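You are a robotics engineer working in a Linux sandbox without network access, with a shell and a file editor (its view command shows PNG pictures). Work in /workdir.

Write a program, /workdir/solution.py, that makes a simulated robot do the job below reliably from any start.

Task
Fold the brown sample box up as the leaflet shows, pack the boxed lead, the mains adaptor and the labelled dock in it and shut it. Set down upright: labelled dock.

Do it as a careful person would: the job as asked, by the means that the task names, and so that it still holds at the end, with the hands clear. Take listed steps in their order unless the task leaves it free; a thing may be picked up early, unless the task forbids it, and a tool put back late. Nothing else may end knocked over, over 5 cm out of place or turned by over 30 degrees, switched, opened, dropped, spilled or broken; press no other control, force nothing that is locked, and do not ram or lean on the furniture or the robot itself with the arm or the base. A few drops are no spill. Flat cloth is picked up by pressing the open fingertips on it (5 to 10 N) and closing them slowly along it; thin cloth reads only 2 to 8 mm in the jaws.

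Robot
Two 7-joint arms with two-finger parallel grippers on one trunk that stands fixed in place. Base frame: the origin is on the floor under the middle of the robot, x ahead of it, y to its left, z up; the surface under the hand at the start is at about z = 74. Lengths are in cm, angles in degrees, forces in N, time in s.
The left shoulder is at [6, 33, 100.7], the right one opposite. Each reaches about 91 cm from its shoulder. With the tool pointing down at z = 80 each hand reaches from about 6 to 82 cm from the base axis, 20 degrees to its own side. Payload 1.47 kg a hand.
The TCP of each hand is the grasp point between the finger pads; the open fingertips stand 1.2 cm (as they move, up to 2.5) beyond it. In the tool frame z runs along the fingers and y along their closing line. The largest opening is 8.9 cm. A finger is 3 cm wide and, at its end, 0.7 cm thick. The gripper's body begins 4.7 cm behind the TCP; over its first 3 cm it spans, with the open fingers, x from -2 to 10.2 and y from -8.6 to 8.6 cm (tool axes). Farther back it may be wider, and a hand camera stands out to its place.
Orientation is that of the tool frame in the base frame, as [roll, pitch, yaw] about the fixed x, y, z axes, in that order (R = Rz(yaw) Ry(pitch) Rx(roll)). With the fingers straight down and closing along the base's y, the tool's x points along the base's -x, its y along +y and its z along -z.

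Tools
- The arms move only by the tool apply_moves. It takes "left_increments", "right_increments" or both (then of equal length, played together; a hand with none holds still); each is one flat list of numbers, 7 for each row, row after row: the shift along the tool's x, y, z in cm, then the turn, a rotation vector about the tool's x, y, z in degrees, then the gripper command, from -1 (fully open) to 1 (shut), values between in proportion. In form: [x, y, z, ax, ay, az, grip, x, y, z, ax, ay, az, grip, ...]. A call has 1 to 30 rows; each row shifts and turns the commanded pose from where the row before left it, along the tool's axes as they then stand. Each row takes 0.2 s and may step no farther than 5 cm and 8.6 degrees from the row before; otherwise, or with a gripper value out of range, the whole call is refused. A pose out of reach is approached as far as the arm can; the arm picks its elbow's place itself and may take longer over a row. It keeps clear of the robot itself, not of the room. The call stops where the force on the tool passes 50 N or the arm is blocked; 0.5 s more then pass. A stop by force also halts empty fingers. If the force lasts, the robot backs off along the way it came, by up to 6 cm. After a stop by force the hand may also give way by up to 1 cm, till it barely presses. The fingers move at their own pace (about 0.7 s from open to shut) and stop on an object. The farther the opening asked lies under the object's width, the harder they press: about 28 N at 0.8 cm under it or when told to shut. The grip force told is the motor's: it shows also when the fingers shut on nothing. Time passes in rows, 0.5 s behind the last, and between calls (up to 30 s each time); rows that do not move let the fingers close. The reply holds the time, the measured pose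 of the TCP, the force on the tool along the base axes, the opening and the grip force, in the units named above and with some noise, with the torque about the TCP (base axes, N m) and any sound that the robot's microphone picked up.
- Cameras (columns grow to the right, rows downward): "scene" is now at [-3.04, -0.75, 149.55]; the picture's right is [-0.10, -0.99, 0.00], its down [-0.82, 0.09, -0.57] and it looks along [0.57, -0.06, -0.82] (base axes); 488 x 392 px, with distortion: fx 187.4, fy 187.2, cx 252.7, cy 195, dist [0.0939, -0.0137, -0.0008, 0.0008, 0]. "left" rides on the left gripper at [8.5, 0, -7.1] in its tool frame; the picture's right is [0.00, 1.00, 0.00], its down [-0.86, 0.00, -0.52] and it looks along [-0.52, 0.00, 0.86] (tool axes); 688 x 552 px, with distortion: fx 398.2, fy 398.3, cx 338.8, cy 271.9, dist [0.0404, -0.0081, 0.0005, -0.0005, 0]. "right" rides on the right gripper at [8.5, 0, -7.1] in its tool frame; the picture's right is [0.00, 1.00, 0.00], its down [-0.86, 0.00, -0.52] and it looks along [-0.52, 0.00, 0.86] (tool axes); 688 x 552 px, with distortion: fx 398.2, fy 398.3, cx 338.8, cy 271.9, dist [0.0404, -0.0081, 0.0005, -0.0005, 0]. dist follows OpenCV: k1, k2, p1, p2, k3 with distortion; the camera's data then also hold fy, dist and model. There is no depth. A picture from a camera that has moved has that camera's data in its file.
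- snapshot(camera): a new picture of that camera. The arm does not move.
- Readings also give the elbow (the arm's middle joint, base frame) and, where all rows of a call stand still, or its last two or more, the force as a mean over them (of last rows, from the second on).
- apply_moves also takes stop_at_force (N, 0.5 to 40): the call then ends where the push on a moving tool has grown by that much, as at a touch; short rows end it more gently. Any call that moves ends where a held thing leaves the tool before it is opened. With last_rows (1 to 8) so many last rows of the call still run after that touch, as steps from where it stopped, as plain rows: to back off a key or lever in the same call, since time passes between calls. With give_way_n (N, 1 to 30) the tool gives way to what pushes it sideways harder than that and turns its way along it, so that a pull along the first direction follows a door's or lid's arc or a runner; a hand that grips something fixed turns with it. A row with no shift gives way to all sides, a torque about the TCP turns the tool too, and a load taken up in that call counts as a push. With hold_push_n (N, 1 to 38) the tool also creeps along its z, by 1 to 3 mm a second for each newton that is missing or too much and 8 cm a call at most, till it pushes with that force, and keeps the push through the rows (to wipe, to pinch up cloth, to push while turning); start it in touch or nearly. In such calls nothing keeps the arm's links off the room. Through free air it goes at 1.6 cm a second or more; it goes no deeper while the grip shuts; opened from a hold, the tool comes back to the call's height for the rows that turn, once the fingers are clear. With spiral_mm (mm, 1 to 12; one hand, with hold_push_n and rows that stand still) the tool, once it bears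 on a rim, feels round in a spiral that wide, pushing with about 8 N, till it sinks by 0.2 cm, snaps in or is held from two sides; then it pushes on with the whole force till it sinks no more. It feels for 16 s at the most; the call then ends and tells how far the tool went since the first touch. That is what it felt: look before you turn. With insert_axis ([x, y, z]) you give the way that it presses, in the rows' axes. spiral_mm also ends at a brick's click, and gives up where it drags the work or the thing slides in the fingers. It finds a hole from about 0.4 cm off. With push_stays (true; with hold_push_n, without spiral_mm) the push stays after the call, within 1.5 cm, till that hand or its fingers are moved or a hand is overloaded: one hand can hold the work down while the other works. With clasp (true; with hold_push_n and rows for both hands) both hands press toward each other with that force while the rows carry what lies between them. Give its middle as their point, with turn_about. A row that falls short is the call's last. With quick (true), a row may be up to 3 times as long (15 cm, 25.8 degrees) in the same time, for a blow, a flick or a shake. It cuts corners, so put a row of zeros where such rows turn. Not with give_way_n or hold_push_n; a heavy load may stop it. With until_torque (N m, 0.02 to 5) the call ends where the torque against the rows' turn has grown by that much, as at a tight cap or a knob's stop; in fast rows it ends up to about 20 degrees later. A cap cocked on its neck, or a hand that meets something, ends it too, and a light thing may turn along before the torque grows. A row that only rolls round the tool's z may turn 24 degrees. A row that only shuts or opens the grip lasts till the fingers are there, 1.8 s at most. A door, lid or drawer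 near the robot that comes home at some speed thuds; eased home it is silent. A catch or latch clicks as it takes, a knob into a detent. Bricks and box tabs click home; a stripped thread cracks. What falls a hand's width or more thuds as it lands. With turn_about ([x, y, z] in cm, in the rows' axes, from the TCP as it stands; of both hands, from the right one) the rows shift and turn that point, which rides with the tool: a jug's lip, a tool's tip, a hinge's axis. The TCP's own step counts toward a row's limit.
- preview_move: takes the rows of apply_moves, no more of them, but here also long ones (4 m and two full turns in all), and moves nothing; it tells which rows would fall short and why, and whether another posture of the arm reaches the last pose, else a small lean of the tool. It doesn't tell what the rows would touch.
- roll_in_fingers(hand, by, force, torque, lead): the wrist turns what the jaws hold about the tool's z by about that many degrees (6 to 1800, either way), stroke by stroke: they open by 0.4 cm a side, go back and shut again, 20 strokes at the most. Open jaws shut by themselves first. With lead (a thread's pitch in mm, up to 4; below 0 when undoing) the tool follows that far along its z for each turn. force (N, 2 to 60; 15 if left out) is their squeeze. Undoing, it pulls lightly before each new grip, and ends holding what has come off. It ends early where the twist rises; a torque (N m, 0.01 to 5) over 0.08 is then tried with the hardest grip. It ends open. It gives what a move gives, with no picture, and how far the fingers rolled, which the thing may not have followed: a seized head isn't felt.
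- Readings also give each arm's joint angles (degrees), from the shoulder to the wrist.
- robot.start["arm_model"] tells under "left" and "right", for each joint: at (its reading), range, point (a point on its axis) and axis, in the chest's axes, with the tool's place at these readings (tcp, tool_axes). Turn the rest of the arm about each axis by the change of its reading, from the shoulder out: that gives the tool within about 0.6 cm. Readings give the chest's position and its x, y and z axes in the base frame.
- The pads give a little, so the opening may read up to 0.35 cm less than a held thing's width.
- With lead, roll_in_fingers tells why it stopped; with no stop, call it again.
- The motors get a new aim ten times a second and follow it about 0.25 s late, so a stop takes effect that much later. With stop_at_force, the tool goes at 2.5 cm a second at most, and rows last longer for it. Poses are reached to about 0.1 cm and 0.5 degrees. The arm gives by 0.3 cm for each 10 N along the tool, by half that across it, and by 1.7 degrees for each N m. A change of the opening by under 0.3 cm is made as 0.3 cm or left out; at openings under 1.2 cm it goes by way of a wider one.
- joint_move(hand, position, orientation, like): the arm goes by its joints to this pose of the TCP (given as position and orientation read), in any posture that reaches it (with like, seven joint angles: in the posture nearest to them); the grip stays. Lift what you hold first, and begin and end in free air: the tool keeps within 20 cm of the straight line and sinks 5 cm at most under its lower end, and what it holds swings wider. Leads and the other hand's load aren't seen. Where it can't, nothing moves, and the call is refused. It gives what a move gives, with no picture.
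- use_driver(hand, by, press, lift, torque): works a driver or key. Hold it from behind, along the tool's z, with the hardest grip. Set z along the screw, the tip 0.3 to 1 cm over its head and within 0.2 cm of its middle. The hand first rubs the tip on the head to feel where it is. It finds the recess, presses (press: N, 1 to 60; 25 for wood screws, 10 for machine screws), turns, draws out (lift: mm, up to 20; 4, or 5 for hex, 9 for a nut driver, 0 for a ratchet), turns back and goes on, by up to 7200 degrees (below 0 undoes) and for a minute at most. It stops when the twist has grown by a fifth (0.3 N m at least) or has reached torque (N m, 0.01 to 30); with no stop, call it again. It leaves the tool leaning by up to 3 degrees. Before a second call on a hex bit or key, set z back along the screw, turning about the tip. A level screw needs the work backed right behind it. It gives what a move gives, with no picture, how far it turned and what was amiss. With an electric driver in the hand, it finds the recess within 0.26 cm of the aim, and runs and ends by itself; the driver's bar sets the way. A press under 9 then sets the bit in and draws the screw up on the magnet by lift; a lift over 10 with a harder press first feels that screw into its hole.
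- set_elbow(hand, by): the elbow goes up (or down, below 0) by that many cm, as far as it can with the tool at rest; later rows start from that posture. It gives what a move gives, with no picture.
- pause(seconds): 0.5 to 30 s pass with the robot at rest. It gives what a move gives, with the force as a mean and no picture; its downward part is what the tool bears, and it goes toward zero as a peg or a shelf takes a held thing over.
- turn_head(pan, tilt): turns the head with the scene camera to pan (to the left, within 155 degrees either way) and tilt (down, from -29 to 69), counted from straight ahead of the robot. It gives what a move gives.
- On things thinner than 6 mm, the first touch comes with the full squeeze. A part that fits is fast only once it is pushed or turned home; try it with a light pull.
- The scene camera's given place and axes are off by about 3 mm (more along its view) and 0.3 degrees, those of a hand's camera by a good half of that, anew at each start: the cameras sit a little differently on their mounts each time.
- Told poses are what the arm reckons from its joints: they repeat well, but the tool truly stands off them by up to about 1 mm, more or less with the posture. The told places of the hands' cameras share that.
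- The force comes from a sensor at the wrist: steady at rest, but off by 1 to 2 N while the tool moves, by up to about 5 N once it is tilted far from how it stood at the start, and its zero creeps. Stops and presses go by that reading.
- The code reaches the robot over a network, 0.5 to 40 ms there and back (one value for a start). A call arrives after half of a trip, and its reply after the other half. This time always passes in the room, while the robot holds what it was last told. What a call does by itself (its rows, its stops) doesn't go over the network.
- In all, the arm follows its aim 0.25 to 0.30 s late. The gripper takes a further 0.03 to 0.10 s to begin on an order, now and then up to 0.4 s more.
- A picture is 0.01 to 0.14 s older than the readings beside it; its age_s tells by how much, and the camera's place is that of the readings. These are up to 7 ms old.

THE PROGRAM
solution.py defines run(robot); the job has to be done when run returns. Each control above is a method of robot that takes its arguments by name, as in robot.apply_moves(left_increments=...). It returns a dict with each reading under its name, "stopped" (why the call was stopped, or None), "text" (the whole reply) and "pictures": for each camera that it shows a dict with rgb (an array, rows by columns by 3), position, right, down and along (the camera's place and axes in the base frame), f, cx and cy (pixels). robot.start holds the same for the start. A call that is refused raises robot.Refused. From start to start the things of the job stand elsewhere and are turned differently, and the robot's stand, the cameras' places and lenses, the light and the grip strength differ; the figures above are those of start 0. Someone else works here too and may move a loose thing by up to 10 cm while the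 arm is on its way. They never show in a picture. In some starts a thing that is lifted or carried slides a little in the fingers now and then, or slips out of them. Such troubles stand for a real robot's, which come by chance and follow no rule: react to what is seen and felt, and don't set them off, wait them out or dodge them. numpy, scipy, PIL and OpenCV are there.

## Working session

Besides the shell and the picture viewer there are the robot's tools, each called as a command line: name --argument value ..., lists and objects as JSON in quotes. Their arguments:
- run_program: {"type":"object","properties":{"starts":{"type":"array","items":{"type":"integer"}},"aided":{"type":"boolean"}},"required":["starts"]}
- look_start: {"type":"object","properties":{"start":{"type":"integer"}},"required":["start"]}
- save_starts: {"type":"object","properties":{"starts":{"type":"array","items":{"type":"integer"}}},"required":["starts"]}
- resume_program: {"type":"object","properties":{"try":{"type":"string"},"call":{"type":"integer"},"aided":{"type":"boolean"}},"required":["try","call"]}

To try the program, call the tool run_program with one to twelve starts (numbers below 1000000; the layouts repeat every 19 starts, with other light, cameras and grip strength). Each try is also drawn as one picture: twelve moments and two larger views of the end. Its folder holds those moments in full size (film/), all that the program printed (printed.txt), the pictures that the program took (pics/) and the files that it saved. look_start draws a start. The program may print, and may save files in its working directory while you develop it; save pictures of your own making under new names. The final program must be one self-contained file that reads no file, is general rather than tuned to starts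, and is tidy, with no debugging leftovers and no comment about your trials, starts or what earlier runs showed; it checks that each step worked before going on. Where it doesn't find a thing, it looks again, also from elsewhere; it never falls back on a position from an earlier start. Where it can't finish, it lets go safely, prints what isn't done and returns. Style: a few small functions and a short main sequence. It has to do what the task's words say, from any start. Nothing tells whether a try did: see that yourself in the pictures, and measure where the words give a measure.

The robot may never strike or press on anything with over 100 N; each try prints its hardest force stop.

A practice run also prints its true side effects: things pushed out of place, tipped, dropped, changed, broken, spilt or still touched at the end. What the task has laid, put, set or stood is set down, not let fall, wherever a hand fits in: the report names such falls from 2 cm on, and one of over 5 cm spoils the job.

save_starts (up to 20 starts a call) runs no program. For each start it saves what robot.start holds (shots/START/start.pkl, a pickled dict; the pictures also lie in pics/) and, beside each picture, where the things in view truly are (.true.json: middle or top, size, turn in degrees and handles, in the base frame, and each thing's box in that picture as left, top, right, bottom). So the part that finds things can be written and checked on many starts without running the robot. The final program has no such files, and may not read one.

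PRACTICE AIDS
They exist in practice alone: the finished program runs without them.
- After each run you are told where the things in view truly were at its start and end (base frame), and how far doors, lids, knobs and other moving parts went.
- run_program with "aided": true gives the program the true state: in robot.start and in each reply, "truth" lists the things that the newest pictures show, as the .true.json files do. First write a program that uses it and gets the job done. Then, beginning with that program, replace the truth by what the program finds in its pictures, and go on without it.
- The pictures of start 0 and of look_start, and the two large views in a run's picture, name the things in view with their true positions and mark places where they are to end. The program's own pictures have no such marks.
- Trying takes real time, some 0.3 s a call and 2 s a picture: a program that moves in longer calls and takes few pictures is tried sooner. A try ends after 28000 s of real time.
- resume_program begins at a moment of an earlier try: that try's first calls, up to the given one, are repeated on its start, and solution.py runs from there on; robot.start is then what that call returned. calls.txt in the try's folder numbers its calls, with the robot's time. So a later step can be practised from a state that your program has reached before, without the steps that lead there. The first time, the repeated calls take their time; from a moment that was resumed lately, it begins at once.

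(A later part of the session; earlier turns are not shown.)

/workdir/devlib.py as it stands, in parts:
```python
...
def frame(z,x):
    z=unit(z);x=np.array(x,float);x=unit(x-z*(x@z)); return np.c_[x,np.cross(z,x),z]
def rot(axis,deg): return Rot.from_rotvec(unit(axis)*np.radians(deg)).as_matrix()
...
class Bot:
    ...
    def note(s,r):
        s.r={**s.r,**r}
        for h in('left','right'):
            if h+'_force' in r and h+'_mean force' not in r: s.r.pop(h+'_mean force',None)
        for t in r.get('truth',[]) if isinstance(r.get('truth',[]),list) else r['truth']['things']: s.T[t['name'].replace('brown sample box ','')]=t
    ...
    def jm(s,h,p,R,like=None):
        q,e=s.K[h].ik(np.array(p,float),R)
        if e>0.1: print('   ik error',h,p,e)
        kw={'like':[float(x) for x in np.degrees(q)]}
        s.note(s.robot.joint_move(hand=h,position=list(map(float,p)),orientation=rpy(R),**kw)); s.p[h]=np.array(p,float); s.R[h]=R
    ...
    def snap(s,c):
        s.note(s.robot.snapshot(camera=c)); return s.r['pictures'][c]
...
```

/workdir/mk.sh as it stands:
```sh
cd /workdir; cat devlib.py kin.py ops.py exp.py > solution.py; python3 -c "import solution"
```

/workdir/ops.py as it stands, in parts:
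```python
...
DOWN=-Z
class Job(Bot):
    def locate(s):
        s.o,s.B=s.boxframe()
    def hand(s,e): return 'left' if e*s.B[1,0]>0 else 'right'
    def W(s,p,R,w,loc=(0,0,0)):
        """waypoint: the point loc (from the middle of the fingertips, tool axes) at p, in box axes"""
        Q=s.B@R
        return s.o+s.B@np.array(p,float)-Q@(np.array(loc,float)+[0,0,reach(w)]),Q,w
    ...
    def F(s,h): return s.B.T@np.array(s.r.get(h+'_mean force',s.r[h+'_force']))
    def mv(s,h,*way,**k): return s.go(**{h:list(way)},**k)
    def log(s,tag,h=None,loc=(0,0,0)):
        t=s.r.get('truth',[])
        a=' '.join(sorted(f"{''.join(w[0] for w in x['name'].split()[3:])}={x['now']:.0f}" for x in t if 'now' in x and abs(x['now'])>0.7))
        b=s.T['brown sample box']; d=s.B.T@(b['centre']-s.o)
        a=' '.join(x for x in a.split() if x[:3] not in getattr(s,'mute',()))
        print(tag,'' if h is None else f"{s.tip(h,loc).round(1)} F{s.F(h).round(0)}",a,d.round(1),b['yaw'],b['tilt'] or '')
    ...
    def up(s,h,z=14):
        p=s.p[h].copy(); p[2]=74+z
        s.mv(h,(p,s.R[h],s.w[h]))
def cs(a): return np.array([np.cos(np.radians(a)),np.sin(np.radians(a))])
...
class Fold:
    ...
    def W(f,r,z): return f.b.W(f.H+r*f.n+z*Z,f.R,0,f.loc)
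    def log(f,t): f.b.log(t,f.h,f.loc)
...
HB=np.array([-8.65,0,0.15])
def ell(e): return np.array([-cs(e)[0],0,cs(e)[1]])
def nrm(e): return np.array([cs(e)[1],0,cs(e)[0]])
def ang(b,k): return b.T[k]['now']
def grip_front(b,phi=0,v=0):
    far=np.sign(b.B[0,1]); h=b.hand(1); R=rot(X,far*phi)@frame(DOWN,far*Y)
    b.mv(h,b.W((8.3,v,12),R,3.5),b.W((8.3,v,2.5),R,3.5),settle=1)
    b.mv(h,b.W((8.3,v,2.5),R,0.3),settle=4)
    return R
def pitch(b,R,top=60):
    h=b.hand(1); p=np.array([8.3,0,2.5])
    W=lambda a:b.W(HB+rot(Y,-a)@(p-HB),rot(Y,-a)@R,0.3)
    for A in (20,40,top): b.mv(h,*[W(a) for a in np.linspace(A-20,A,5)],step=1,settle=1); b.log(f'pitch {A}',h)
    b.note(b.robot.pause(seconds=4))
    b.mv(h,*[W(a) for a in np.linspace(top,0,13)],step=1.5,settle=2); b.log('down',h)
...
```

```bash
cd /workdir && cat ops.py && cat exp.py
```

```text
X,Y,Z=np.eye(3)
DOWN=-Z
class Job(Bot):
    def locate(s):
        s.o,s.B=s.boxframe()
    def hand(s,e): return 'left' if e*s.B[1,0]>0 else 'right'
    def W(s,p,R,w,loc=(0,0,0)):
        """waypoint: the point loc (from the middle of the fingertips, tool axes) at p, in box axes"""
        Q=s.B@R
        return s.o+s.B@np.array(p,float)-Q@(np.array(loc,float)+[0,0,reach(w)]),Q,w
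    def tip(s,h,loc=(0,0,0)):
        Q=Rot.from_euler('xyz',s.r[h+'_orientation'],degrees=True).as_matrix()
        return s.B.T@(s.r[h+'_position']+Q@(np.array(loc,float)+[0,0,reach(max(0,s.r[h+'_opening']))])-s.o)
    def F(s,h): return s.B.T@np.array(s.r.get(h+'_mean force',s.r[h+'_force']))
    def mv(s,h,*way,**k): return s.go(**{h:list(way)},**k)
    def log(s,tag,h=None,loc=(0,0,0)):
        t=s.r.get('truth',[])
        a=' '.join(sorted(f"{''.join(w[0] for w in x['name'].split()[3:])}={x['now']:.0f}" for x in t if 'now' in x and abs(x['now'])>0.7))
        b=s.T['brown sample box']; d=s.B.T@(b['centre']-s.o)
        a=' '.join(x for x in a.split() if x[:3] not in getattr(s,'mute',()))
        print(tag,'' if h is None else f"{s.tip(h,loc).round(1)} F{s.F(h).round(0)}",a,d.round(1),b['yaw'],b['tilt'] or '')
    def hold(s,e,u=5,v=0,lean=30,force=28,jump=True):
        h=s.hand(e); R=rot(Y,e*lean)@frame(DOWN,e*X); loc=(1.6,0,0)
        if jump: s.jm(h,*s.W((e*(u+3),v,14),R,0,loc)[:2])
        s.mv(h,s.W((e*u,v,8),R,0,loc),s.W((e*u,v,1),R,0,loc),settle=2)
        s.mv(h,s.W((e*u,v,-1),R,0,loc),step=0.2,opts={'stop_at_force':3})
        s.mv(h,(s.p[h],s.R[h],0),settle=5,opts={'hold_push_n':force,'push_stays':True,'insert_axis':[float(x) for x in s.R[h].T@DOWN]}); s.locate()
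    def up(s,h,z=14):
        p=s.p[h].copy(); p[2]=74+z
        s.mv(h,(p,s.R[h],s.w[h]))
def cs(a): return np.array([np.cos(np.radians(a)),np.sin(np.radians(a))])
def slide(b,e,o,yaw):
    """press on the base with open fingers and move it to o, front direction yaw"""
    b.locate(); h=b.hand(e); R=frame(DOWN,e*X); w=8.0
    b.jm(h,*b.W((0,0,14),R,w)[:2])
    b.mv(h,b.W((0,0,1),R,w),settle=2)
    b.mv(h,b.W((0,0,-1),R,w),step=0.2,opts={'stop_at_force':3})
    z=b.tip(h)[2]
    b.mv(h,b.W((0,0,z-0.5),R,w),step=0.2,settle=2); b.log('pressed',h)
    b.o=np.array([*o,74.]); b.B=rot(Z,yaw)
    b.mv(h,b.W((0,0,z-0.5),R,w),step=0.8,turn=3,settle=2); b.log('slid',h)
    b.up(h); b.locate()
class Fold:
    """a crease on the table: hinge point H, outward direction n, panel length L, worked by the back of the shut fingers"""
    def __init__(f,b,h,H,n,L,x):
        f.b,f.h,f.H,f.n,f.L=b,h,np.array(H,float),np.array(n,float),L
        f.R=frame(DOWN,x); f.loc=(0,-np.sign(f.R[:,1]@f.n)*0.6,0)
    def W(f,r,z): return f.b.W(f.H+r*f.n+z*Z,f.R,0,f.loc)
    def log(f,t): f.b.log(t,f.h,f.loc)
    def lift(f,P=10,top=55,v=True,stages=(20,40)):
        b,h,L=f.b,f.h,f.L; t=f.R[:,0]; yaw=np.cross(t,f.n)
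        A=np.add(f.loc,(-1.6,0,0)); B=np.add(f.loc,(1.6,0,0))
        W=lambda r,z:b.W(f.H-1.6*t+r*f.n+z*Z,rot(yaw,5)@f.R,0,A)
        b.mv(h,W(L+0.9,10),W(L+0.9,0.5),step=4,settle=1)
        b.mv(h,W(L+0.9,0.1),step=0.2)
        push={'hold_push_n':4}
        def shift(ds,**k):
            p=b.p[h].copy(); b.mv(h,*[(p+b.B@(r*f.n+z*Z),b.R[h],0) for r,z in ds],**k)
        def turn(loc,axis,deg,dz=0,dr=0):
            c=np.add(loc,(0,0,reach(0))); Q=rot(b.B@axis,deg)@b.R[h]
            b.mv(h,(b.p[h]+b.R[h]@c-Q@c+dz*Z+dr*b.B@f.n,Q,0),turn=2.5)
        shift([(0,0)],settle=2,opts=push)
        for i in range(8):
            F=b.F(h); need=P-(F@f.n-0.4*F[2])
            if need<1.5: break
            shift([(-(0.9 if i==0 else min(0.6,need*0.06)),0)],step=0.1,settle=1,opts=push)
        f.log('  in')
        turn(B,np.cross(Z,t),10,0.1); f.log('rolled')
        turn(A,yaw,-10,0.1,0.25); f.log('yawed')
        a0=np.degrees(0.6/L)
        for a1 in (*stages,top):
            shift([tuple(L*(cs(a)-cs(a0))) for a in np.linspace(a0,a1,6)[1:]],step=0.6); a0=a1
            f.log('lifted')
        shift([(2.5,0),(4,0)],step=1,settle=1); b.sync(h); f.log('rest')
    def arc(f,a,r=5):
        c,sn=cs(a)
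        if a<90: return f.W(f.L*c+0.15*sn+0.3,max(0.5,f.L*sn-1.5))
        return f.W(r*c+0.15*sn,0.15+r*sn-0.15*c)
    def crease(f,top):
        b,h=f.b,f.h
        b.mv(h,f.W(f.L+1,5),f.W(f.L+1,1),step=2.5)
        b.mv(h,*[f.arc(a) for a in range(25,61,5)],step=0.6); f.log('60')
        b.mv(h,*[f.arc(a) for a in (70,80,*np.linspace(90,top,8))],step=1,settle=2); f.log('top')
        b.note(b.robot.pause(seconds=5))
        b.mv(h,*[f.arc(a) for a in np.linspace(top,90,4)],f.W(2,6),f.W(2,11),step=2); f.log('off')
def side(b,e,s,top=147):
    f=Fold(b,b.hand(e),(e*3,s*11.15,0),s*Y,6.35,e*X)
    f.lift()
    if b.T['right side' if s>0 else 'left side']['now']<10: raise RuntimeError('slipped')
    b.locate(); f.crease(top)
def ear(b,e,s,tilt=87,top=145):
    h=b.hand(e); d=np.array([0,s*cs(tilt)[0],cs(tilt)[1]]); H=np.array([8.15 if e>0 else -8.5,s*11.15,0.15])
    near=s*b.B[0,1]<0
    def W(a,t,w,r=4.0):
        rad=rot(d,-e*s*a)@(e*X)
        return b.W(H+r*rad+t*d,frame(-d,rad if near else -rad),w)
    b.jm(h,*W(-10,11,3)[:2])
    b.mv(h,W(-10,9,4.5),W(-10,3.5,4.5),W(-5,3.5,2.5),W(0,3.5,0.6),step=2,turn=2,settle=3); b.log('fork',h)
    b.mv(h,*[W(a,3.5,0.6) for a in np.linspace(0,top,20)[1:]],settle=2); b.log('top',h)
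    b.note(b.robot.pause(seconds=6))
    b.mv(h,*[W(a,3.5,0.6) for a in np.linspace(top,83,9)[1:]],W(83,3.5,2),W(83,12,2),step=2); b.log('off',h)
def front_crease(b):
    far=np.sign(b.B[0,1]); h=b.hand(1)
    f=Fold(b,h,(15.2,0,0),X,6.4,far*Y)
    b.jm(h,*f.W(7,12)[:2])
    f.lift(P=9,top=55); b.locate(); assert b.T['wall top']['now']>8
    f=Fold(b,h,(14.85,0,0),X,6.75,far*Y); f.crease(152); b.locate()
    f=Fold(b,h,(8.65,0,0),X,6.35,far*Y)
    b.mv(h,f.W(8,11)); f.lift(P=10,top=50); b.locate(); assert b.T['front wall']['now']>8
def front_roll(b):
    far=np.sign(b.B[0,1]); h=b.hand(1)
    def W(Po,lean,w):
        R=rot(Y,lean)@frame(DOWN,far*Y)
        return b.W((Po[0],0,Po[1]),R,w,(0,np.sign(R[0,1])*w/2,0))
    def wall(a,lean=30):
        n=np.array([cs(a)[1],-cs(a)[0]])
        if a<90-lean: return W((8.65,0.15)+6.35*cs(a)+0.15*n-1.2*cs(90-lean),lean,8.8)
        return W((8.65,0.15)+5.1*cs(a)+0.15*n,lean,8.8)
    b.up(h,14)
    b.mv(h,W((17,11),30,8.8),W((16.5,2),30,8.8),W((15.3,1),30,8.8),step=2); b.log('seat',h)
    for A in (45,60,75,88):
        b.mv(h,*[wall(a) for a in np.linspace(A-15,A,4)],step=0.5,settle=1); b.log(A,h)
    b.mv(h,W((8.95,5.1),30,5.8),*[W((8.95,5.1),30,5.8)]*3); b.log('over',h)
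    for a in range(180,271,10):
        Pi=(7.9,6.35)+4.3*cs(a)+0.15*np.array([cs(a)[1],-cs(a)[0]]); lean=20*(270-a)/90
        w=(8.9-Pi[0])/cs(lean)[0]
        b.mv(h,W((8.9,Pi[1]-w*cs(lean)[1]),lean,w),step=0.25,turn=2,settle=1); b.log(f"{a} w={b.r[h+'_opening']} g={b.r[h+'_finger_force']}",h)
    b.mv(h,(b.p[h],b.R[h],0.6),settle=4); b.log(f"w={b.r[h+'_opening']} g={b.r[h+'_finger_force']}",h)
    b.mv(h,(b.p[h],b.R[h],3),settle=4); b.up(h,14); b.log('free',h)
def front(b):
    far=np.sign(b.B[0,1]); h=b.hand(1)
    f=Fold(b,h,(8.65,0,0),X,12.95,far*Y)
    b.jm(h,*f.W(13.5,12)[:2])
    f.lift(P=10,top=50,stages=(20,35)); b.locate(); assert b.T['front wall']['now']>8
    b.mv(h,f.W(f.L+1,9),f.W(f.L+1,1.5),step=2.5)
    b.mv(h,*[f.arc(a) for a in range(20,81,5)],step=1); f.log('80')
    def top(a):
        k=np.clip((a-150)/40,0,1); c=np.array([-0.75*k,6.35]); r=5.5-0.9*k
        return f.W(*(c+r*cs(a)+0.15*np.array([cs(a)[1],-cs(a)[0]])))
    for a in range(105,271,15):
        b.mv(h,top(a-7),top(a),step=0.4,settle=1); f.log(a)
    b.mv(h,f.W(-0.7,1.8),step=0.2,settle=2); f.log('home')
    b.mv(h,f.W(-3,2),f.W(-3,12),step=1); f.log('free')
HB=np.array([-8.65,0,0.15])
def ell(e): return np.array([-cs(e)[0],0,cs(e)[1]])
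def nrm(e): return np.array([cs(e)[1],0,cs(e)[0]])
def ang(b,k): return b.T[k]['now']
def grip_front(b,phi=0,v=0):
    far=np.sign(b.B[0,1]); h=b.hand(1); R=rot(X,far*phi)@frame(DOWN,far*Y)
    b.mv(h,b.W((8.3,v,12),R,3.5),b.W((8.3,v,2.5),R,3.5),settle=1)
    b.mv(h,b.W((8.3,v,2.5),R,0.3),settle=4)
    return R
def pitch(b,R,top=60):
    h=b.hand(1); p=np.array([8.3,0,2.5])
    W=lambda a:b.W(HB+rot(Y,-a)@(p-HB),rot(Y,-a)@R,0.3)
    for A in (20,40,top): b.mv(h,*[W(a) for a in np.linspace(A-20,A,5)],step=1,settle=1); b.log(f'pitch {A}',h)
    b.note(b.robot.pause(seconds=4))
    b.mv(h,*[W(a) for a in np.linspace(top,0,13)],step=1.5,settle=2); b.log('down',h)
def flap_pose(b,e,a,w,r=2.5):
    far=np.sign(b.B[0,1])
    return b.W(HB+22.6*ell(e)+r*ell(e+a),frame(-ell(e+a),far*Y),w)
def raise_back(b):
    h=b.hand(-1); e=ang(b,'back wall')+ang(b,'lid')*0.75
    b.jm(h,*flap_pose(b,e+25,0,6,12)[:2]); b.w[h]=b.r[h+'_opening']
    b.mv(h,flap_pose(b,e,0,6,8),flap_pose(b,e,0,6),settle=1)
    b.mv(h,flap_pose(b,e,0,0.8),settle=3); b.log('forked',h)
    b.mv(h,*[flap_pose(b,x,0,0.8) for x in np.linspace(e,93,15)],step=2,settle=2); b.log('upright',h)
    b.note(b.robot.pause(seconds=5))
    b.mv(h,*[flap_pose(b,x,0,0.8) for x in np.linspace(93,45,10)],flap_pose(b,45,0,5),flap_pose(b,45,0,5,10),step=2,settle=1); b.log('rest',h)
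def present(b,o,yaw):
    h=b.hand(1); p=b.B.T@(b.p[h]-b.o); R=b.B.T@b.R[h]
    b.o=np.array([*o,74.]); b.B=rot(Z,yaw)
    b.mv(h,(b.o+b.B@p,b.B@R,b.w[h]),step=1,turn=3,settle=2); b.log('moved',h); b.locate()
def wing_fork(b,s,top=105,et=58):
    h=b.hand(-1); e0=ang(b,'back wall')+ang(b,'lid')*0.7; far=np.sign(b.B[0,1])
    psi,cam=(0,1) if s==far else (20,-1)
    def W(e,a,w,out=0,et=et):
        rad=lambda e:cs(a)[0]*s*Y+cs(a)[1]*nrm(e)
        back=cs(psi)[0]*ell(et)+cs(psi)[1]*rad(et)
        return b.W(HB+18.6*ell(e)+s*10.7*Y+3.8*rad(e)+out*back,frame(-back,cam*rad(et)),w)
    b.jm(h,*W(e0,0,6,10)[:2])
    b.mv(h,W(e0,0,6,7),W(e0,0,6),step=2,settle=1)
    b.mv(h,*[W(e,0,w) for e,w in np.linspace((e0,6),(et,1.5),6)],W(et,0,0),settle=4); b.log('forked',h)
    b.mv(h,*[W(et,a,0) for a in np.linspace(0,top,15)],settle=2); b.log('top',h)
    b.note(b.robot.pause(seconds=3))
    e=e0+5
    b.mv(h,*[W(x,a,0,0,x) for x,a in np.linspace((et,top),(e,60),8)],*[W(e,60,3,0,e)]*3,W(e,60,3,8,e),step=2,settle=1); b.log('off',h)
def flap_fork(b,top=105):
    h=b.hand(-1); e=ang(b,'back wall')+ang(b,'lid')*0.75
    b.jm(h,*flap_pose(b,e,0,5,10)[:2])
    b.mv(h,flap_pose(b,e,0,5,8),flap_pose(b,e,0,5),settle=1)
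    b.mv(h,flap_pose(b,e,0,0),settle=4); b.log('forked',h)
    b.mv(h,*[flap_pose(b,x,a,0) for x,a in np.linspace((e,0),(22,top),16)],settle=2); b.log('top',h)
    b.note(b.robot.pause(seconds=3))
    b.mv(h,*[flap_pose(b,x,a,0) for x,a in np.linspace((22,top),(e-3,58),8)],*[flap_pose(b,e-3,58,3)]*3,flap_pose(b,e-3,58,3,9),step=2,settle=1); b.log('off',h)
def wing_press(b,s,top=155):
    h=b.hand(-1); e0=ang(b,'back wall')+ang(b,'lid')*0.7; far=np.sign(b.B[0,1])
    R0=frame(DOWN,-X); loc=(0,-np.sign(R0[1,1]*s)*0.6,0)
    def W(e,dv,dn): return b.W(HB+16.6*ell(e)+s*(10.7+dv)*Y+dn*nrm(e),rot(Y,e/2)@R0,0,loc)
    b.jm(h,*W(e0,6.5,12)[:2])
    b.mv(h,W(e0,6.5,7),W(e0,6,3),step=2)
    b.mv(h,W(e0,0,3),W(e0-5,-2.5,3),step=0.7,settle=1); b.log('over',h)
    b.mv(h,*[W(e,-2.5,3) for e in np.linspace(e0-5,0,6)],step=1,settle=1); b.log('down',h)
    c,sn=cs(top)
    b.mv(h,W(0,4.3*c+0.15*sn,4.3*sn-0.15*c),step=0.4,settle=2); b.log('top',h)
    b.note(b.robot.pause(seconds=5))
    b.mv(h,W(0,-2.5,3),W(10,1,3.5),W(20,3,4),W(e0,3,10),step=1,settle=3); b.log('off',h)
def press(b,h,u,v,R,loc,force):
    b.mv(h,b.W((u,v,9),R,0,loc),b.W((u,v,1),R,0,loc),settle=2)
    b.mv(h,b.W((u,v,-1),R,0,loc),step=0.2,opts={'stop_at_force':4})
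    b.mv(h,(b.p[h],b.R[h],0),settle=5,opts={'hold_push_n':force,'push_stays':True,'insert_axis':[float(x) for x in b.R[h].T@DOWN]}); b.locate()
def hold_lid(b):
    h=b.hand(1); far=np.sign(b.B[0,1]); R=rot(Y,25)@frame(DOWN,far*Y); loc=(0,0.6*np.sign(R[0,1]),0)
    b.mv(h,b.W((-10,0,16),R,0,loc))
    press(b,h,-17.5,0,R,loc,25)
def wing(b,s,top=158,lift=True):
    f=Fold(b,b.hand(-1),(-25.2,s*10.7,0),s*Y,5.6,-X)
    b.mv(f.h,f.W(7,12))
    if lift: f.lift(); b.locate()
    f.crease(top)
def lift_lid(b):
    h=b.hand(-1); e=ang(b,'back wall')+ang(b,'lid')*0.7; a=ang(b,'lid flap')
    b.mv(h,flap_pose(b,e,a,4,12),flap_pose(b,e,a,4,2.8),settle=1)
    b.mv(h,flap_pose(b,e,a,0,2.8),settle=4); b.log('forked',h)
    b.mv(h,*[flap_pose(b,x,a,0,2.8) for x in np.linspace(e,70,12)],step=2,settle=2); b.log('up',h)
    b.mv(h,*[flap_pose(b,x,a,0,2.8) for x in np.linspace(70,35,7)],*[flap_pose(b,35,a,3,2.8)]*4,flap_pose(b,35,a,3,9),step=2,settle=2); b.log('off',h)
def lid_touch(b,beta,lam,a,lean=40,depth=0.15):
    """fingertip on the outer face of the lid, a from its hinge"""
    e=beta+lam; R=rot(Y,-lean)@frame(DOWN,-X)
    loc=(-1.6 if e<180-lean else 1.6,0,0)
    k=np.clip((e-(170-lean))/20,0,1)
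    return b.W(HB+6.3*ell(beta)+a*ell(e)-depth*nrm(e),R,0,(-1.6+3.2*k,0,0))
def shut(b):
    h=b.hand(-1); e=ang(b,'back wall')+ang(b,'lid')*0.7
    b.mv(h,lid_touch(b,e+10,0,27),lid_touch(b,e-10,0,24),lid_touch(b,e-10,0,14.5),step=2,settle=1); b.log('under',h)
    b.mv(h,*[lid_touch(b,x,0,a) for x,a in np.linspace((e-10,14.5),(60,14),6)],*[lid_touch(b,x,0,a) for x,a in np.linspace((60,14),(90,6),7)],step=1.2,settle=1); b.log('upright',h)
    for lam in (15,30,37,44,51,58,64):
        b.mv(h,lid_touch(b,91,lam-4,6),lid_touch(b,91,lam,6),step=0.4,settle=1); b.log(lam,h)
def run(robot):
    b=Job(robot); b.w['left']=0.3; b.w['right']=0; b.locate(); b.mute=('lfe','rfe','iw=','fw=','ls=','rs=','lbe','rbe','wt=')
    b.mv('right',b.W((-34,-14,18),frame(DOWN,-X),0))
    b.mv('left',(b.p['left'],b.R['left'],3),settle=3); b.up('left',17)
    hold_lid(b); b.log('held','left')
    wing(b,-1,lift=False); b.locate(); wing(b,1)
    b.up('left',17); b.mv('right',b.W((-36,0,18),frame(DOWN,-X),0)); b.locate()
    R=grip_front(b); b.locate(); b.snap('scene'); b.log('grip')
    lift_lid(b)
    b.snap('scene')
    shut(b)
    b.snap('scene')
```

```bash
cd /workdir && tail -15 runs/037_start5/calls.txt | cut -c1-250; echo; cat runs/037_start5/printed.txt | tail -40; ls runs; cat lib.py kt.py
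```

```text
210 509.4 s apply_moves
211 511.1 s apply_moves
212 512.5 s apply_moves
213 514.8 s apply_moves
214 518.0 s apply_moves
215 523.5 s pause
216 525.8 s apply_moves
217 527.4 s apply_moves
218 530.1 s apply_moves
219 533.4 s apply_moves
220 535.4 s apply_moves
221 535.4 s snapshot
222 539.5 s apply_moves
223 541.4 s apply_moves
224 546.1 s apply_moves

held [-18.   -0.1   0.4] F[ 4.  7. 21.] bw=4 lf=58 llw=80 [0.  0.  0.8] 180.0 4
60 [-25.1 -14.    3.3] F[-0. -0. -0.] bw=4 lf=58 llw=80 [0.  0.  0.8] 180.0 4
top [-25.1  -6.2   2.3] F[-0. -0.  2.] bw=4 lf=58 llw=155 [0.  0.  0.8] 180.0 4
off [-25.2 -12.7  11. ] F[-0.  0. -1.] bw=4 lf=58 llw=92 [0.  0.  0.8] 180.0 4
  in [-25.1  16.3   0. ] F[-1. 11.  4.] bw=4 lf=58 llw=92 [0.  0.  0.8] 180.0 4
rolled [-25.1  16.1   0.2] F[ 1.  7. -1.] bw=4 lf=58 llw=92 rlw=5 [ 0.  -0.1  0.8] 180.0 4
yawed [-25.2  16.1   0.3] F[ 0.  7. -1.] bw=4 lf=58 llw=92 rlw=6 [-0.1 -0.1  0.8] -180.0 4
lifted [-25.3  15.9   1.5] F[ 0.  8. -2.] bw=4 lf=58 llw=92 rlw=18 [-0.1 -0.1  0.8] -180.0 4
lifted [-25.2  14.8   3.4] F[-1.  7.  1.] bw=4 lf=58 llw=92 rlw=42 [-0.1 -0.1  0.8] -180.0 4
lifted [-25.2  13.6   4.4] F[-2.  6.  3.] bw=4 lf=58 llw=92 rlw=58 [-0.1 -0.1  0.8] -180.0 4
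rest [-25.1  17.3   4.5] F[-0. -0.  0.] bw=4 lf=58 llw=92 rlw=26 [-0.1 -0.1  0.8] -180.0 4
60 [-25.2  14.3   3.3] F[-0.  5.  1.] bw=4 lf=58 llw=92 rlw=60 [0.  0.  0.8] -180.0 4
top [-25.2   6.1   2.2] F[-1.  1.  3.] bw=4 lf=58 llw=92 rlw=156 [0.  0.  0.8] -180.0 4
off [-25.2  12.7  11. ] F[0. 0. 0.] bw=4 lf=58 llw=92 rlw=92 [0.  0.  0.8] -180.0 4
grip  bw=4 l=-1 lf=58 rlw=92 [0.  0.  0.2] -180.0 
forked [-32.5   0.1   3.9] F[-1. -0. -0.] l=-1 lf=59 llw=92 rlw=92 [0.  0.  0.2] 180.0 
   !! ['right hand out of reach, approached as far as the arm can: row 21 (row 21: the arm is stretched; short by 1.1 cm and 2.0 degrees)']
Traceback (most recent call last):
  File "solution.py", line 344, in run
    lift_lid(b)
    ~~~~~~~~^^^
  File "solution.py", line 322, in lift_lid
    b.mv(h,*[flap_pose(b,x,a,0,2.8) for x in np.linspace(e,70,12)],step=2,settle=2); b.log('up',h)
    ~~~~^^^^^^^^^^^^^^^^^^^^^^^^^^^^^^^^^^^^^^^^^^^^^^^^^^^^^^^^^^^^^^^^^^^^^^^^^^^
  File "solution.py", line 112, in mv
    def mv(s,h,*way,**k): return s.go(**{h:list(way)},**k)
                                 ~~~~^^^^^^^^^^^^^^^^^^^^^
  File "solution.py", line 50, in go
    if any('out of reach' in l for l in odd): raise RuntimeError('short')
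                                              ^^^^^^^^^^^^^^^^^^^^^^^^^^^
RuntimeError: short
002_start4
003_start4
004_start4
005_start4
006_start7
007_start4
008_start4
009_start4
010_start4
011_start4
012_start4
013_start4
014_start7
015_start4
016_start4
017_start18
018_start18
019_start18
020_start18
021_start18
022_start18
023_start18
024_start18
025_start18
026_start18
027_start18
028_start18
029_start18
030_start18
031_start5
031_start7
032_start5
033_start5
034_start5
035_start5
036_start5
037_start5
import json,numpy as np,cv2
def loadpic(p):
    d=json.load(open(p+'.json')); d={k:(np.array(v) if isinstance(v,list) else v) for k,v in d.items()}
    d['rgb']=cv2.imread(p+'.png')[:,:,::-1].copy(); return d
def project(pic,P):
    Q=np.asarray(P,float)-pic['position']
    z=Q@pic['along']; x=Q@pic['right']/z; y=Q@pic['down']/z
    k1,k2,p1,p2,k3=pic['dist']; r2=x*x+y*y; f=1+k1*r2+k2*r2*r2+k3*r2**3
    u=pic['f']*(x*f+2*p1*x*y+p2*(r2+2*x*x))+pic['cx']; v=pic['fy']*(y*f+p1*(r2+2*y*y)+2*p2*x*y)+pic['cy']
    bad=(z<=0)|(r2>3.5)
    return np.where(bad,-1e4,u),np.where(bad,-1e4,v)
def ortho(pic,o,ex,ey,xr,yr,res):
    X,Y=np.meshgrid(np.arange(*xr,res),np.arange(*yr,res))
    P=np.array(o)+X[...,None]*np.array(ex)+Y[...,None]*np.array(ey)
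    u,v=project(pic,P)
    return cv2.remap(pic['rgb'],u.astype('f'),v.astype('f'),cv2.INTER_CUBIC)
exec(open('devlib.py').read()); exec(open('kin.py').read()); exec(open('ops.py').read())
K={h:Kin(MODEL,h) for h in('left','right')}
def Wd(o,B,p,R,w,loc=(0,0,0)):
    Q=B@R; return o+B@np.array(p,float)-Q@(np.array(loc,float)+[0,0,reach(w)]),Q
def chk(tag,h,poses,q=None,verbose=True):
    worst=0; Q=[]
    for p,R in poses:
        q,e=K[h].ik(p,R,q,pull=0.3 if not Q else 0.02); worst=max(worst,e); Q.append(np.degrees(q))
    Q=np.array(Q)
    if verbose: print(tag,h,'err %.2f'%worst,'jump %.0f'%np.abs(np.diff(Q,axis=0)).max(),Q[0].round(0),Q[-1].round(0))
    return worst,Q
```

```bash
cd /workdir && sed -n '/^def run/,$p' runs/032_start5/solution.py; echo ------; sed -n '/^def run/,$p' runs/033_start5/solution.py; echo -----; sed -n '/^def run/,$p' runs/034_start5/solution.py; echo; sed -n '/^def run/,$p' runs/035_start5/solution.py; ls runs/037_start5 runs/037_start5/pics runs/037_start5/film
```

```text
def run(robot):
    b=Job(robot); b.w['left']=b.w['right']=0; b.locate(); b.mute=('lbe','rbe')
    far=np.sign(b.B[0,1]); h=b.hand(1); print(h,far)
    def W(Po,lean,w,phi=0,v=0):
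        R=rot(Y,lean)@rot(X,far*phi)@frame(DOWN,far*Y)
        return b.W((Po[0],v,Po[1]),R,w,(0,np.sign(R[0,1])*w/2,0))
    def wall(a,lean=30):
        n=np.array([cs(a)[1],-cs(a)[0]])
        return W((8.65,0.15)+5.1*cs(a)+0.15*n,lean,8.8)
    b.up(h,15)
    b.mv(h,W((16,13),30,8.8),W((15,4),30,8.8),wall(48),step=2); b.log('seat',h)
    for A in (60,75,88):
        b.mv(h,*[wall(a) for a in np.linspace(A-12,A,4)],step=0.5,settle=1); b.log(A,h)
    b.mv(h,W((8.95,5.1),30,5.8),*[W((8.95,5.1),30,5.8)]*3); b.log('over',h)
    for a in range(180,261,10):
        Pi=(7.9,6.5)+4.0*cs(a)+0.15*np.array([cs(a)[1],-cs(a)[0]]); lean=20*(260-a)/80
        w=(8.9-Pi[0])/cs(lean)[0]
        b.mv(h,W((8.9,Pi[1]-w*cs(lean)[1]),lean,w),step=0.25,turn=2,settle=1); b.log(f"{a} w={b.r[h+'_opening']} g={b.r[h+'_finger_force']}",h)
    b.mv(h,W((8.85,2.6),0,w,30,far*2),step=0.5,turn=4,settle=1); b.log(f"lean w={b.r[h+'_opening']} g={b.r[h+'_finger_force']}",h)
    b.mv(h,W((8.85,2.6),0,1.25,30,far*2),settle=3); b.log(f"w={b.r[h+'_opening']} g={b.r[h+'_finger_force']}",h)
    for z in (2.2,1.9,1.6,1.3,1.0,0.7,0.4):
        b.mv(h,W((8.85,z),0,1.25,30,far*2),step=0.15,settle=2); b.log(f"w={b.r[h+'_opening']} g={b.r[h+'_finger_force']}",h)
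        if b.F(h)[2]>28: break
    b.snap('scene')
    b.mv(h,W((9.8,z+1),0,3.5,30,far*2),settle=4); b.up(h,16); b.log('free',h)
    b.snap(h)
------
def run(robot):
    b=Job(robot); b.w['right']=0; b.locate(); b.mute=('lbe','rbe')
    far=np.sign(b.B[0,1]); h=b.hand(1)
    def W(Po,lean,w,phi=0,v=0):
        R=rot(Y,lean)@rot(X,far*phi)@frame(DOWN,far*Y)
        return b.W((Po[0],v,Po[1]),R,w,(0,np.sign(R[0,1])*w/2,0))
    b.mv(h,W((8.8,2.2),0,1.96,30,far*2),settle=1)
    b.w[h]=1.0
    b.mv(h,W((8.8,2.2),0,1.0,30,far*2),settle=5); b.log(f"w={b.r[h+'_opening']} g={b.r[h+'_finger_force']}",h)
    for z in (1.6,1.3,1.0,0.7,0.4,0.1,-0.2):
        b.mv(h,W((8.8,z),0,1.0,30,far*2),step=0.15,settle=2); b.log(f"w={b.r[h+'_opening']} g={b.r[h+'_finger_force']}",h)
        if b.F(h)[2]>36: break
    b.mv(h,W((9.8,2.5),0,3.5,30,far*2),settle=4); b.up(h,16); b.log('free',h)
    b.snap(h)
-----
def run(robot):
    b=Job(robot); b.w['right']=0; b.locate(); b.mute=('lbe','rbe')
    far=np.sign(b.B[0,1]); h=b.hand(1)
    def lg(t):
        T=b.T; b.log(f"{t} w={b.r[h+'_opening']} g={b.r[h+'_finger_force']} {[T[k]['now'] for k in ('front wall','wall top','inner wall','left side','right side')]}",h)
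    lg('start')
    for w in (0.7,0.3):
        b.w[h]=w
        b.mv(h,(b.p[h],b.R[h],w),settle=6); lg(w)
    for i in range(4):
        if b.F(h)[2]>34: break
        b.mv(h,(b.p[h]-0.3*Z,b.R[h],w),step=0.15,settle=2); lg('down')
    b.mv(h,(b.p[h]+1.5*Z,b.R[h],w),settle=2); lg('up')
    b.mv(h,(b.p[h],b.R[h],3.5),settle=4); lg('open'); b.up(h,16); b.log('free',h)
    b.snap(h)

def run(robot):
    b=Job(robot); b.w['right']=0; b.locate(); b.mute=('lfe','rfe','iw=','fw=','ls=','rs=')
    b.mv('right',b.W((-6,0,14),rot(Y,-30)@frame(DOWN,-X),0),b.W((-26,0,24),rot(Y,-30)@frame(DOWN,-X),0)); b.locate()
    R=grip_front(b); b.log('grip','left'); b.locate()
    b.jm('right',*b.W((-45,0,30),rot(Y,-45)@frame(DOWN,np.sign(b.B[0,1])*Y),0)[:2])
    pitch(b,R); b.locate(); b.mute+=('lbe','rbe','wt=')
    raise_back(b)
    wing_fork(b,1); wing_fork(b,-1)
    flap_fork(b)
    b.snap('scene')
runs/037_start5:
calls.txt
film
film.png
pics
printed.txt
solution.py

runs/037_start5/film:
00_353s.png
01_373s.png
02_396s.png
03_396s.png
04_419s.png
05_442s.png
06_461s.png
07_488s.png
08_515s.png
09_515s.png
10_535s.png
11_546s.png

runs/037_start5/pics:
234_scene.json
234_scene.png
272_scene.json
272_scene.png
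```

View /workdir/runs/037_start5/film.png

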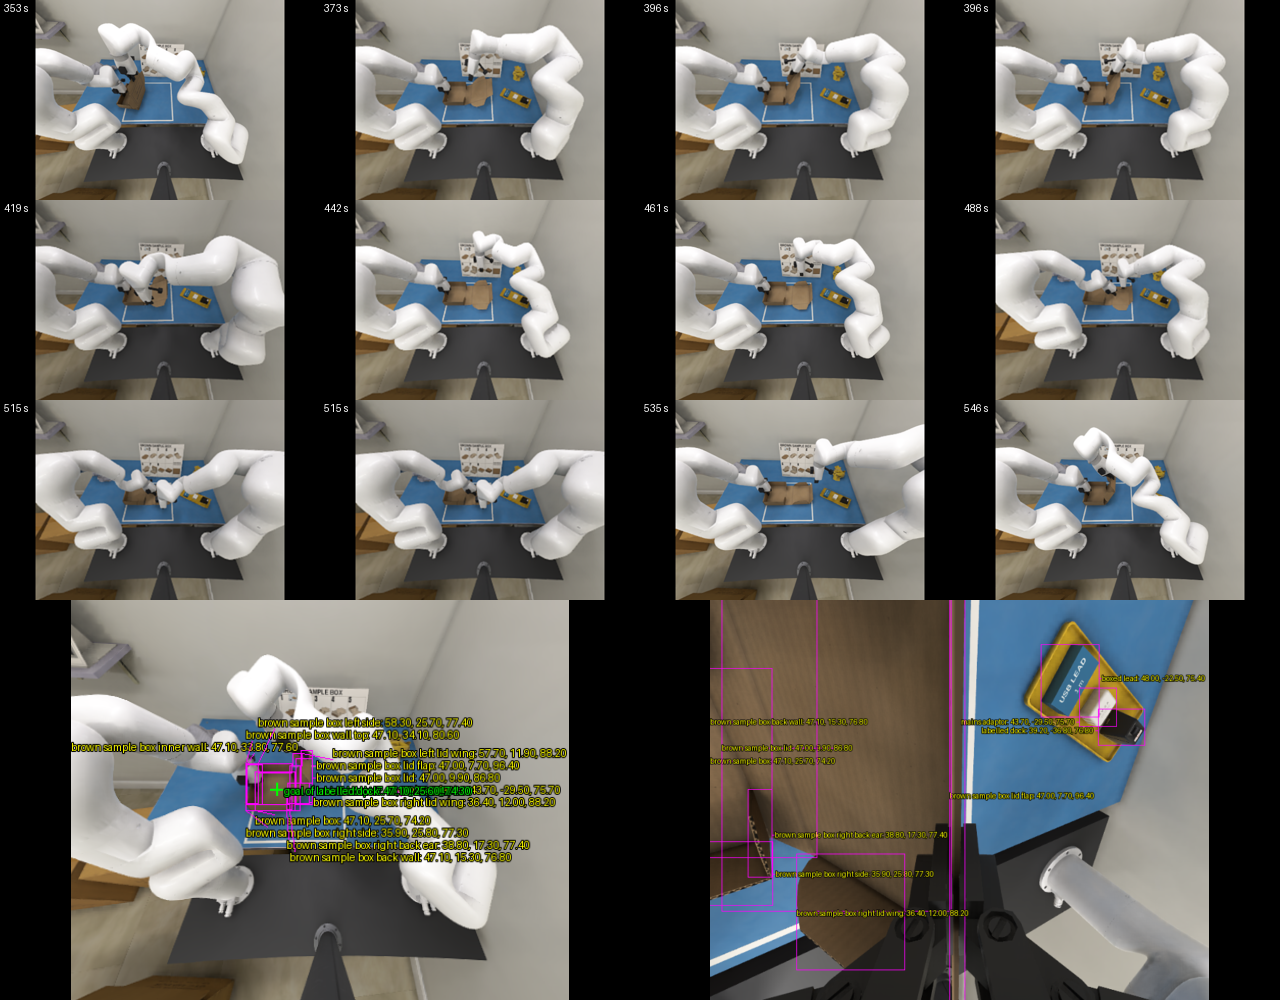

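View /workdir/start0/pics/000_scene.png

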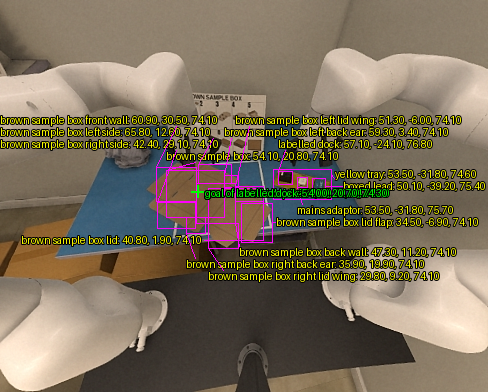

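```bash
cd /workdir && cat > exp.py <<'E'
def back_tip(b,u,z,lean,v=0):
    far=np.sign(b.B[0,1]); R=rot(Y,-lean)@frame(DOWN,far*Y)
    return b.W((u,v,z),R,0,(0,0.6*np.sign(R[0,1]),0))
def flap_crease(b,top=176):
    h=b.hand(-1); H=np.array([-31.26,0.15])
    def arc(a,r=4.0):
        c,sn=cs(a); return back_tip(b,H[0]-r*c-0.15*sn,H[1]+r*sn-0.15*c+0.3*(a>150),15)
    b.mv(h,back_tip(b,-38,12,15),back_tip(b,-37,3.5,15))
    b.mv(h,*[arc(a) for a in np.linspace(60,top,12)],step=1,settle=2); b.log('flap top',h)
    b.mv(h,(b.p[h],b.R[h],0),settle=5,opts={'hold_push_n':6,'insert_axis':[float(x) for x in b.R[h].T@DOWN]}); b.log('pressed',h)
    b.note(b.robot.pause(seconds=6)); b.log('held',h)
    b.mv(h,*[arc(a) for a in np.linspace(top,90,6)],back_tip(b,-35,6,15),back_tip(b,-38,14,15),step=2,settle=2); b.log('off',h)
def lt(b,beta,lam,a,lean=50,depth=0.15):
    e=beta+lam; P=HB+6.3*ell(beta)+a*ell(e)-depth*nrm(e)
    return back_tip(b,P[0],P[2],lean)
def run(robot):
    b=Job(robot); b.w['left']=0; b.w['right']=0; b.snap('scene'); b.locate(); b.mute=('lfe','rfe','iw=','fw=','ls=','rs=','wt=')
    h='right'
    b.mv(h,b.W((-36,0,15),frame(DOWN,-X),0))
    b.jm(h,*back_tip(b,-38,14,15)[:2])
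    flap_crease(b)
    b.up('left',17); b.mv(h,back_tip(b,-42,22,50)); b.locate()
    R=grip_front(b); b.locate(); b.snap('scene'); b.log('grip')
    pitch(b,R,70); b.locate()
    e=ang(b,'back wall')+ang(b,'lid')*0.7
    b.mv(h,lt(b,e+10,0,22),lt(b,e-9,0,20),lt(b,e-9,0,14),step=2,settle=1); b.log('under',h)
    b.mv(h,*[lt(b,x,0,a) for x,a in np.linspace((e-9,14),(55,14),6)],*[lt(b,x,0,a,55) for x,a in np.linspace((55,14),(90,7),7)],step=1.2,settle=1); b.log('upright',h)
    for lam in (12,24,36):
        b.mv(h,lt(b,91,lam-6,7,55),lt(b,91,lam,7,55),step=0.4,settle=1); b.log(lam,h)
    b.snap('scene')
    R=b.B.T@b.R['left']
    b.mv('left',b.W((8.3,0,2.5),R,2.5),settle=3); b.mv('left',b.W((8.5,0,7.5),R,2.5),b.W((18,0,12),R,0)); b.log('free',h)
    far=np.sign(b.B[0,1]); R=rot(Y,45)@frame(DOWN,far*Y); loc=(0,-0.6*np.sign(R[0,1]),0)
    b.mv('left',b.W((13,0,4),R,0,loc),b.W((9,0,4),R,0,loc),step=1.5,settle=1); b.log('stop','left',loc)
    for lam in (44,52,60,68,76,83,88,91):
        a=7+(lam-36)/54*6; lean=55-(lam-36)/54*25
        b.mv(h,lt(b,91,lam,a,lean),step=0.3,settle=2); b.log(lam,h)
        if b.F(h)[2]>20: break
    b.snap('scene')
    b.mv(h,(b.p[h],b.R[h],0),settle=8,opts={'hold_push_n':15,'insert_axis':[float(x) for x in b.R[h].T@DOWN]}); b.log('pressed',h)
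    b.up(h,22); b.up('left',22); b.note(robot.pause(seconds=3)); b.snap('scene'); b.log('end',h); b.snap('left')
E
sh mk.sh
```

```text
(no output)
```

resume_program --try "037_start5" --call 216 --aided true

```text
start 5: the program ran to its end; ended at 622 s after 42 calls; force stops 1, the hardest at 52 N; side effects: sample box lid is still touched; picture: runs/038_start5/film.png
truly, at the start (base frame, cm): brown sample box middle [42.7, 27.3, 74.1], turned 170.0 degrees; boxed lead middle [48.0, -22.5, 75.4], turned -30.0 degrees; brown sample box inside top [42.7, 27.1, 74.3], turned 170.0 degrees; mains adaptor middle [43.7, -29.5, 75.7], turned -35.0 degrees; labelled dock middle [39.2, -36.8, 76.8], turned -28.0 degrees; brown sample box back wall middle [40.8, 15.6, 74.1], turned to -0.0 degrees (shut 90.0, open 0.0); brown sample box left back ear middle [55.0, 13.8, 74.1], turned to 0.0 degrees (shut 90.0, open 0.0); brown sample box left side middle [56.8, 24.9, 74.1], turned to 0.0 degrees (shut 90.0, open 0.0); yellow tray middle [43.7, -29.5, 74.6], turned -32.0 degrees; brown sample box lid middle [38.9, 4.5, 74.1], turned to 0.0 degrees (shut 90.0, open 0.0); brown sample box front wall middle [44.7, 38.9, 74.1], turned to -0.0 degrees (shut 90.0, open 0.0); brown sample box right back ear middle [26.8, 18.5, 74.1], turned to 0.0 degrees (shut 90.0, open 0.0); brown sample box left lid wing middle [51.8, 1.9, 74.1], turned to 0.0 degrees (shut 90.0, open 0.0); brown sample box left front ear middle [58.7, 36.0, 74.1], turned to -0.0 degrees (shut 90.0, open 0.0); brown sample box right side middle [28.6, 29.6, 74.1], turned to 0.0 degrees (shut 90.0, open 0.0); brown sample box wall top middle [45.3, 42.4, 74.1], turned to -0.0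 degrees (shut 90.0, open 0.0)
truly, at the end (base frame, cm): brown sample box middle [47.4, 39.6, 74.2], turned 180.0 degrees; boxed lead middle [48.2, -18.9, 75.4], turned -29.0 degrees; brown sample box inside top [47.4, 39.4, 74.3], turned 180.0 degrees; labelled dock middle [39.6, -33.1, 76.8], turned -27.0 degrees; brown sample box lid flap middle [47.4, 33.3, 95.7], turned to 103.1 degrees (shut 90.0, open 0.0); brown sample box lid middle [47.3, 30.1, 88.4], turned to 18.3 degrees (shut 90.0, open 0.0); brown sample box right lid wing middle [36.7, 32.6, 88.6], turned to 91.4 degrees (shut 90.0, open 0.0); brown sample box wall top middle [47.4, 47.9, 80.6], turned to 72.4 degrees (shut 90.0, open 0.0); brown sample box back wall middle [47.3, 30.2, 77.2], turned to 76.2 degrees (shut 90.0, open 0.0); brown sample box inner wall middle [47.4, 47.6, 77.6], turned to 106.6 degrees (shut 90.0, open 0.0); brown sample box right back ear middle [39.1, 31.2, 77.4], turned to 88.5 degrees (shut 90.0, open 0.0); brown sample box left back ear middle [55.6, 31.1, 77.4], turned to 88.5 degrees (shut 90.0, open 0.0); brown sample box front wall middle [47.4, 48.3, 77.3], turned to 89.8 degrees (shut 90.0, open 0.0); brown sample box right side middle [36.2, 39.6, 77.3], turned to 88.5 degrees (shut 90.0, open 0.0); grey t-shirt middle [72.7, 61.7, 78.4], its own corners (two of the hem, then the upper outer ends) [[73.5, 52.3, 74.3], [70.9, 62.7, 74.2], [85.2, 53.6, 75.2], [66.8, 54.9, 74.1]], the middle of its top edge [75.9, 72.6, 74.4], 12% lying open; box leaflet middle [80.5, 2.1, 87.3], turned -93.0 degrees
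truly, parts that move: brown sample box back wall turns from 90 (shut) to 0 (open) degrees: -0 at the start, -0 to 90.5 on the way, 76.2 at the end; brown sample box left back ear turns from 90 (shut) to 0 (open) degrees: 0 at the start, 0 to 92 on the way, 88.5 at the end; brown sample box left side turns from 90 (shut) to 0 (open) degrees: 0 at the start, 0 to 88.6 on the way, 88.6 at the end; brown sample box lid turns from 90 (shut) to 0 (open) degrees: 0 at the start, -1.2 to 33.9 on the way, 18.3 at the end; brown sample box front wall turns from 90 (shut) to 0 (open) degrees: -0 at the start, -0 to 90.4 on the way, 89.8 at the end; brown sample box right back ear turns from 90 (shut) to 0 (open) degrees: 0 at the start, 0 to 92 on the way, 88.5 at the end; brown sample box left lid wing turns from 90 (shut) to 0 (open) degrees: 0 at the start, 0 to 155.3 on the way, 91.6 at the end; brown sample box left front ear turns from 90 (shut) to 0 (open) degrees: -0 at the start, -0 to -0 on the way, -0 at the end
13.5] F[-0.  0.  0.] bw=4 lbe=82 lf=103 llw=92 rbe=82 rlw=92 [0.  0.  0.8] -180.0 4
grip  bw=4 lbe=82 lf=103 rbe=82 rlw=92 [0.  0.  0.2] -180.0 
pitch 20 [6.5 0.4 7. ] F[-0. -0.  1.] bw=20 lbe=82 lf=103 rbe=82 rlw=91 [-1.   0.   3.1] -180.0 20
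pitch 40 [ 2.8  0.3 11.8] F[-0.  1.  2.] bw=39 lbe=84 lf=103 rbe=84 [-3.  -0.1  5.6] 180.0 39
pitch 70 [-5.   0.3 16.5] F[ 2.  4. 19.] bw=69 lbe=88 lf=103 rbe=88 rlw=91 [-7.  -0.1  8.2] 180.0 69
down [8.2 0.4 1.4] F[-1. -0.  0.] bw=14 l=-1 lbe=82 lf=102 rbe=82 [-0.2  0.1  0.2] -180.0 
under [-29.5  -0.1   1. ] F[-4. -0.  7.] l=-1 lbe=82 lf=102 llw=92 rbe=82 rlw=91 [0.  0.  0.2] -180.0 
upright [-9.2 -0.1 12.5] F[-2. -1.  0.] bw=86 l=6 lbe=89 lf=102 llw=92 rbe=89 rlw=91 [0.  0.  0.2] -180.0 
12 [-7.6 -0.1 12.4] F[-3. -0.  1.] bw=90 l=12 lbe=90 lf=102 llw=92 rbe=90 rlw=91 [0.  0.  0.2] -180.0 
24 [-6.3 -0.1 12. ] F[-4. -0.  1.] bw=90 l=24 lbe=90 lf=102 llw=92 rbe=90 rlw=91 [0.  0.  0.2] -180.0 
36 [-5.1 -0.3 11.4] F[-6. -0.  5.] bw=90 l=34 lbe=90 lf=114 llw=92 rbe=90 rlw=91 [ 0.3 -0.2  0.2] -179.0 
free [-4.9 -0.1 11.1] F[-2. -0.  0.] bw=83 l=20 lbe=89 lf=104 llw=92 rbe=89 rlw=91 [ 3.8 -0.2  0.2] 180.0 
   stopped: stopped in row 8 (left hand): the force on the tool passed its limit at 52 N (the readings are from after the stop); the commanded pose is now the measured one
stop [13.7  0.5  4.4] F[-0. -1.  1.] bw=52 l=15 lbe=86 lf=103 llw=92 rbe=86 rlw=91 [11.4 -0.2  0.1] 180.0 
44 [-3.6 -0.1 11.2] F[-1. -1. -0.] bw=57 l=15 lbe=87 lf=103 llw=92 rbe=87 rlw=91 [11.4 -0.2  0.1] 180.0 
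52 [-2.1 -0.2 10.9] F[-1. -0. -0.] bw=62 l=16 lbe=87 lf=103 llw=92 rbe=87 rlw=91 [11.4 -0.2  0.1] 180.0 
60 [-0.7 -0.2 10.4] F[-1. -0. -0.] bw=68 l=16 lbe=88 lf=103 llw=92 rbe=88 rlw=91 [11.4 -0.2  0.1] 180.0 
68 [ 0.7 -0.1  9.6] F[-2. -0. -0.] bw=75 l=16 lbe=88 lf=103 llw=92 rbe=88 rlw=91 [11.5 -0.2  0.2] 180.0 
76 [ 2.  -0.2  8.3] F[-2. -0.  1.] bw=83 l=17 lbe=89 lf=103 llw=92 rbe=89 rlw=91 [11.5 -0.2  0.1] 179.0 
83 [ 2.9 -0.2  7.2] F[-4.  0.  3.] bw=90 l=19 lbe=90 lf=103 llw=92 rbe=90 rlw=91 [11.6 -0.3  0.1] 180.0 
88 [ 3.4 -0.4  6.5] F[-7.  0.  6.] bw=90 l=19 lbe=90 lf=103 llw=92 rbe=90 rlw=91 [12.3 -0.4  0.1] 180.0 
91 [ 3.6 -0.5  5.9] F[-10.   1.   8.] bw=90 l=21 lbe=90 lf=103 llw=92 rbe=90 rlw=91 [12.8 -0.4  0.1] 180.0 
pressed [ 3.7 -0.6  5.7] F[-12.   2.  13.] bw=90 l=24 lbe=92 lf=103 llw=92 rbe=92 rlw=91 [12.9 -0.4  0.1] 180.0 
end [ 4.  -0.3 18.6] F[-1.  0.  0.] bw=76 l=18 lbe=88 lf=103 llw=92 rbe=88 rlw=91 [14.  -0.4  0.2] 180.0
```

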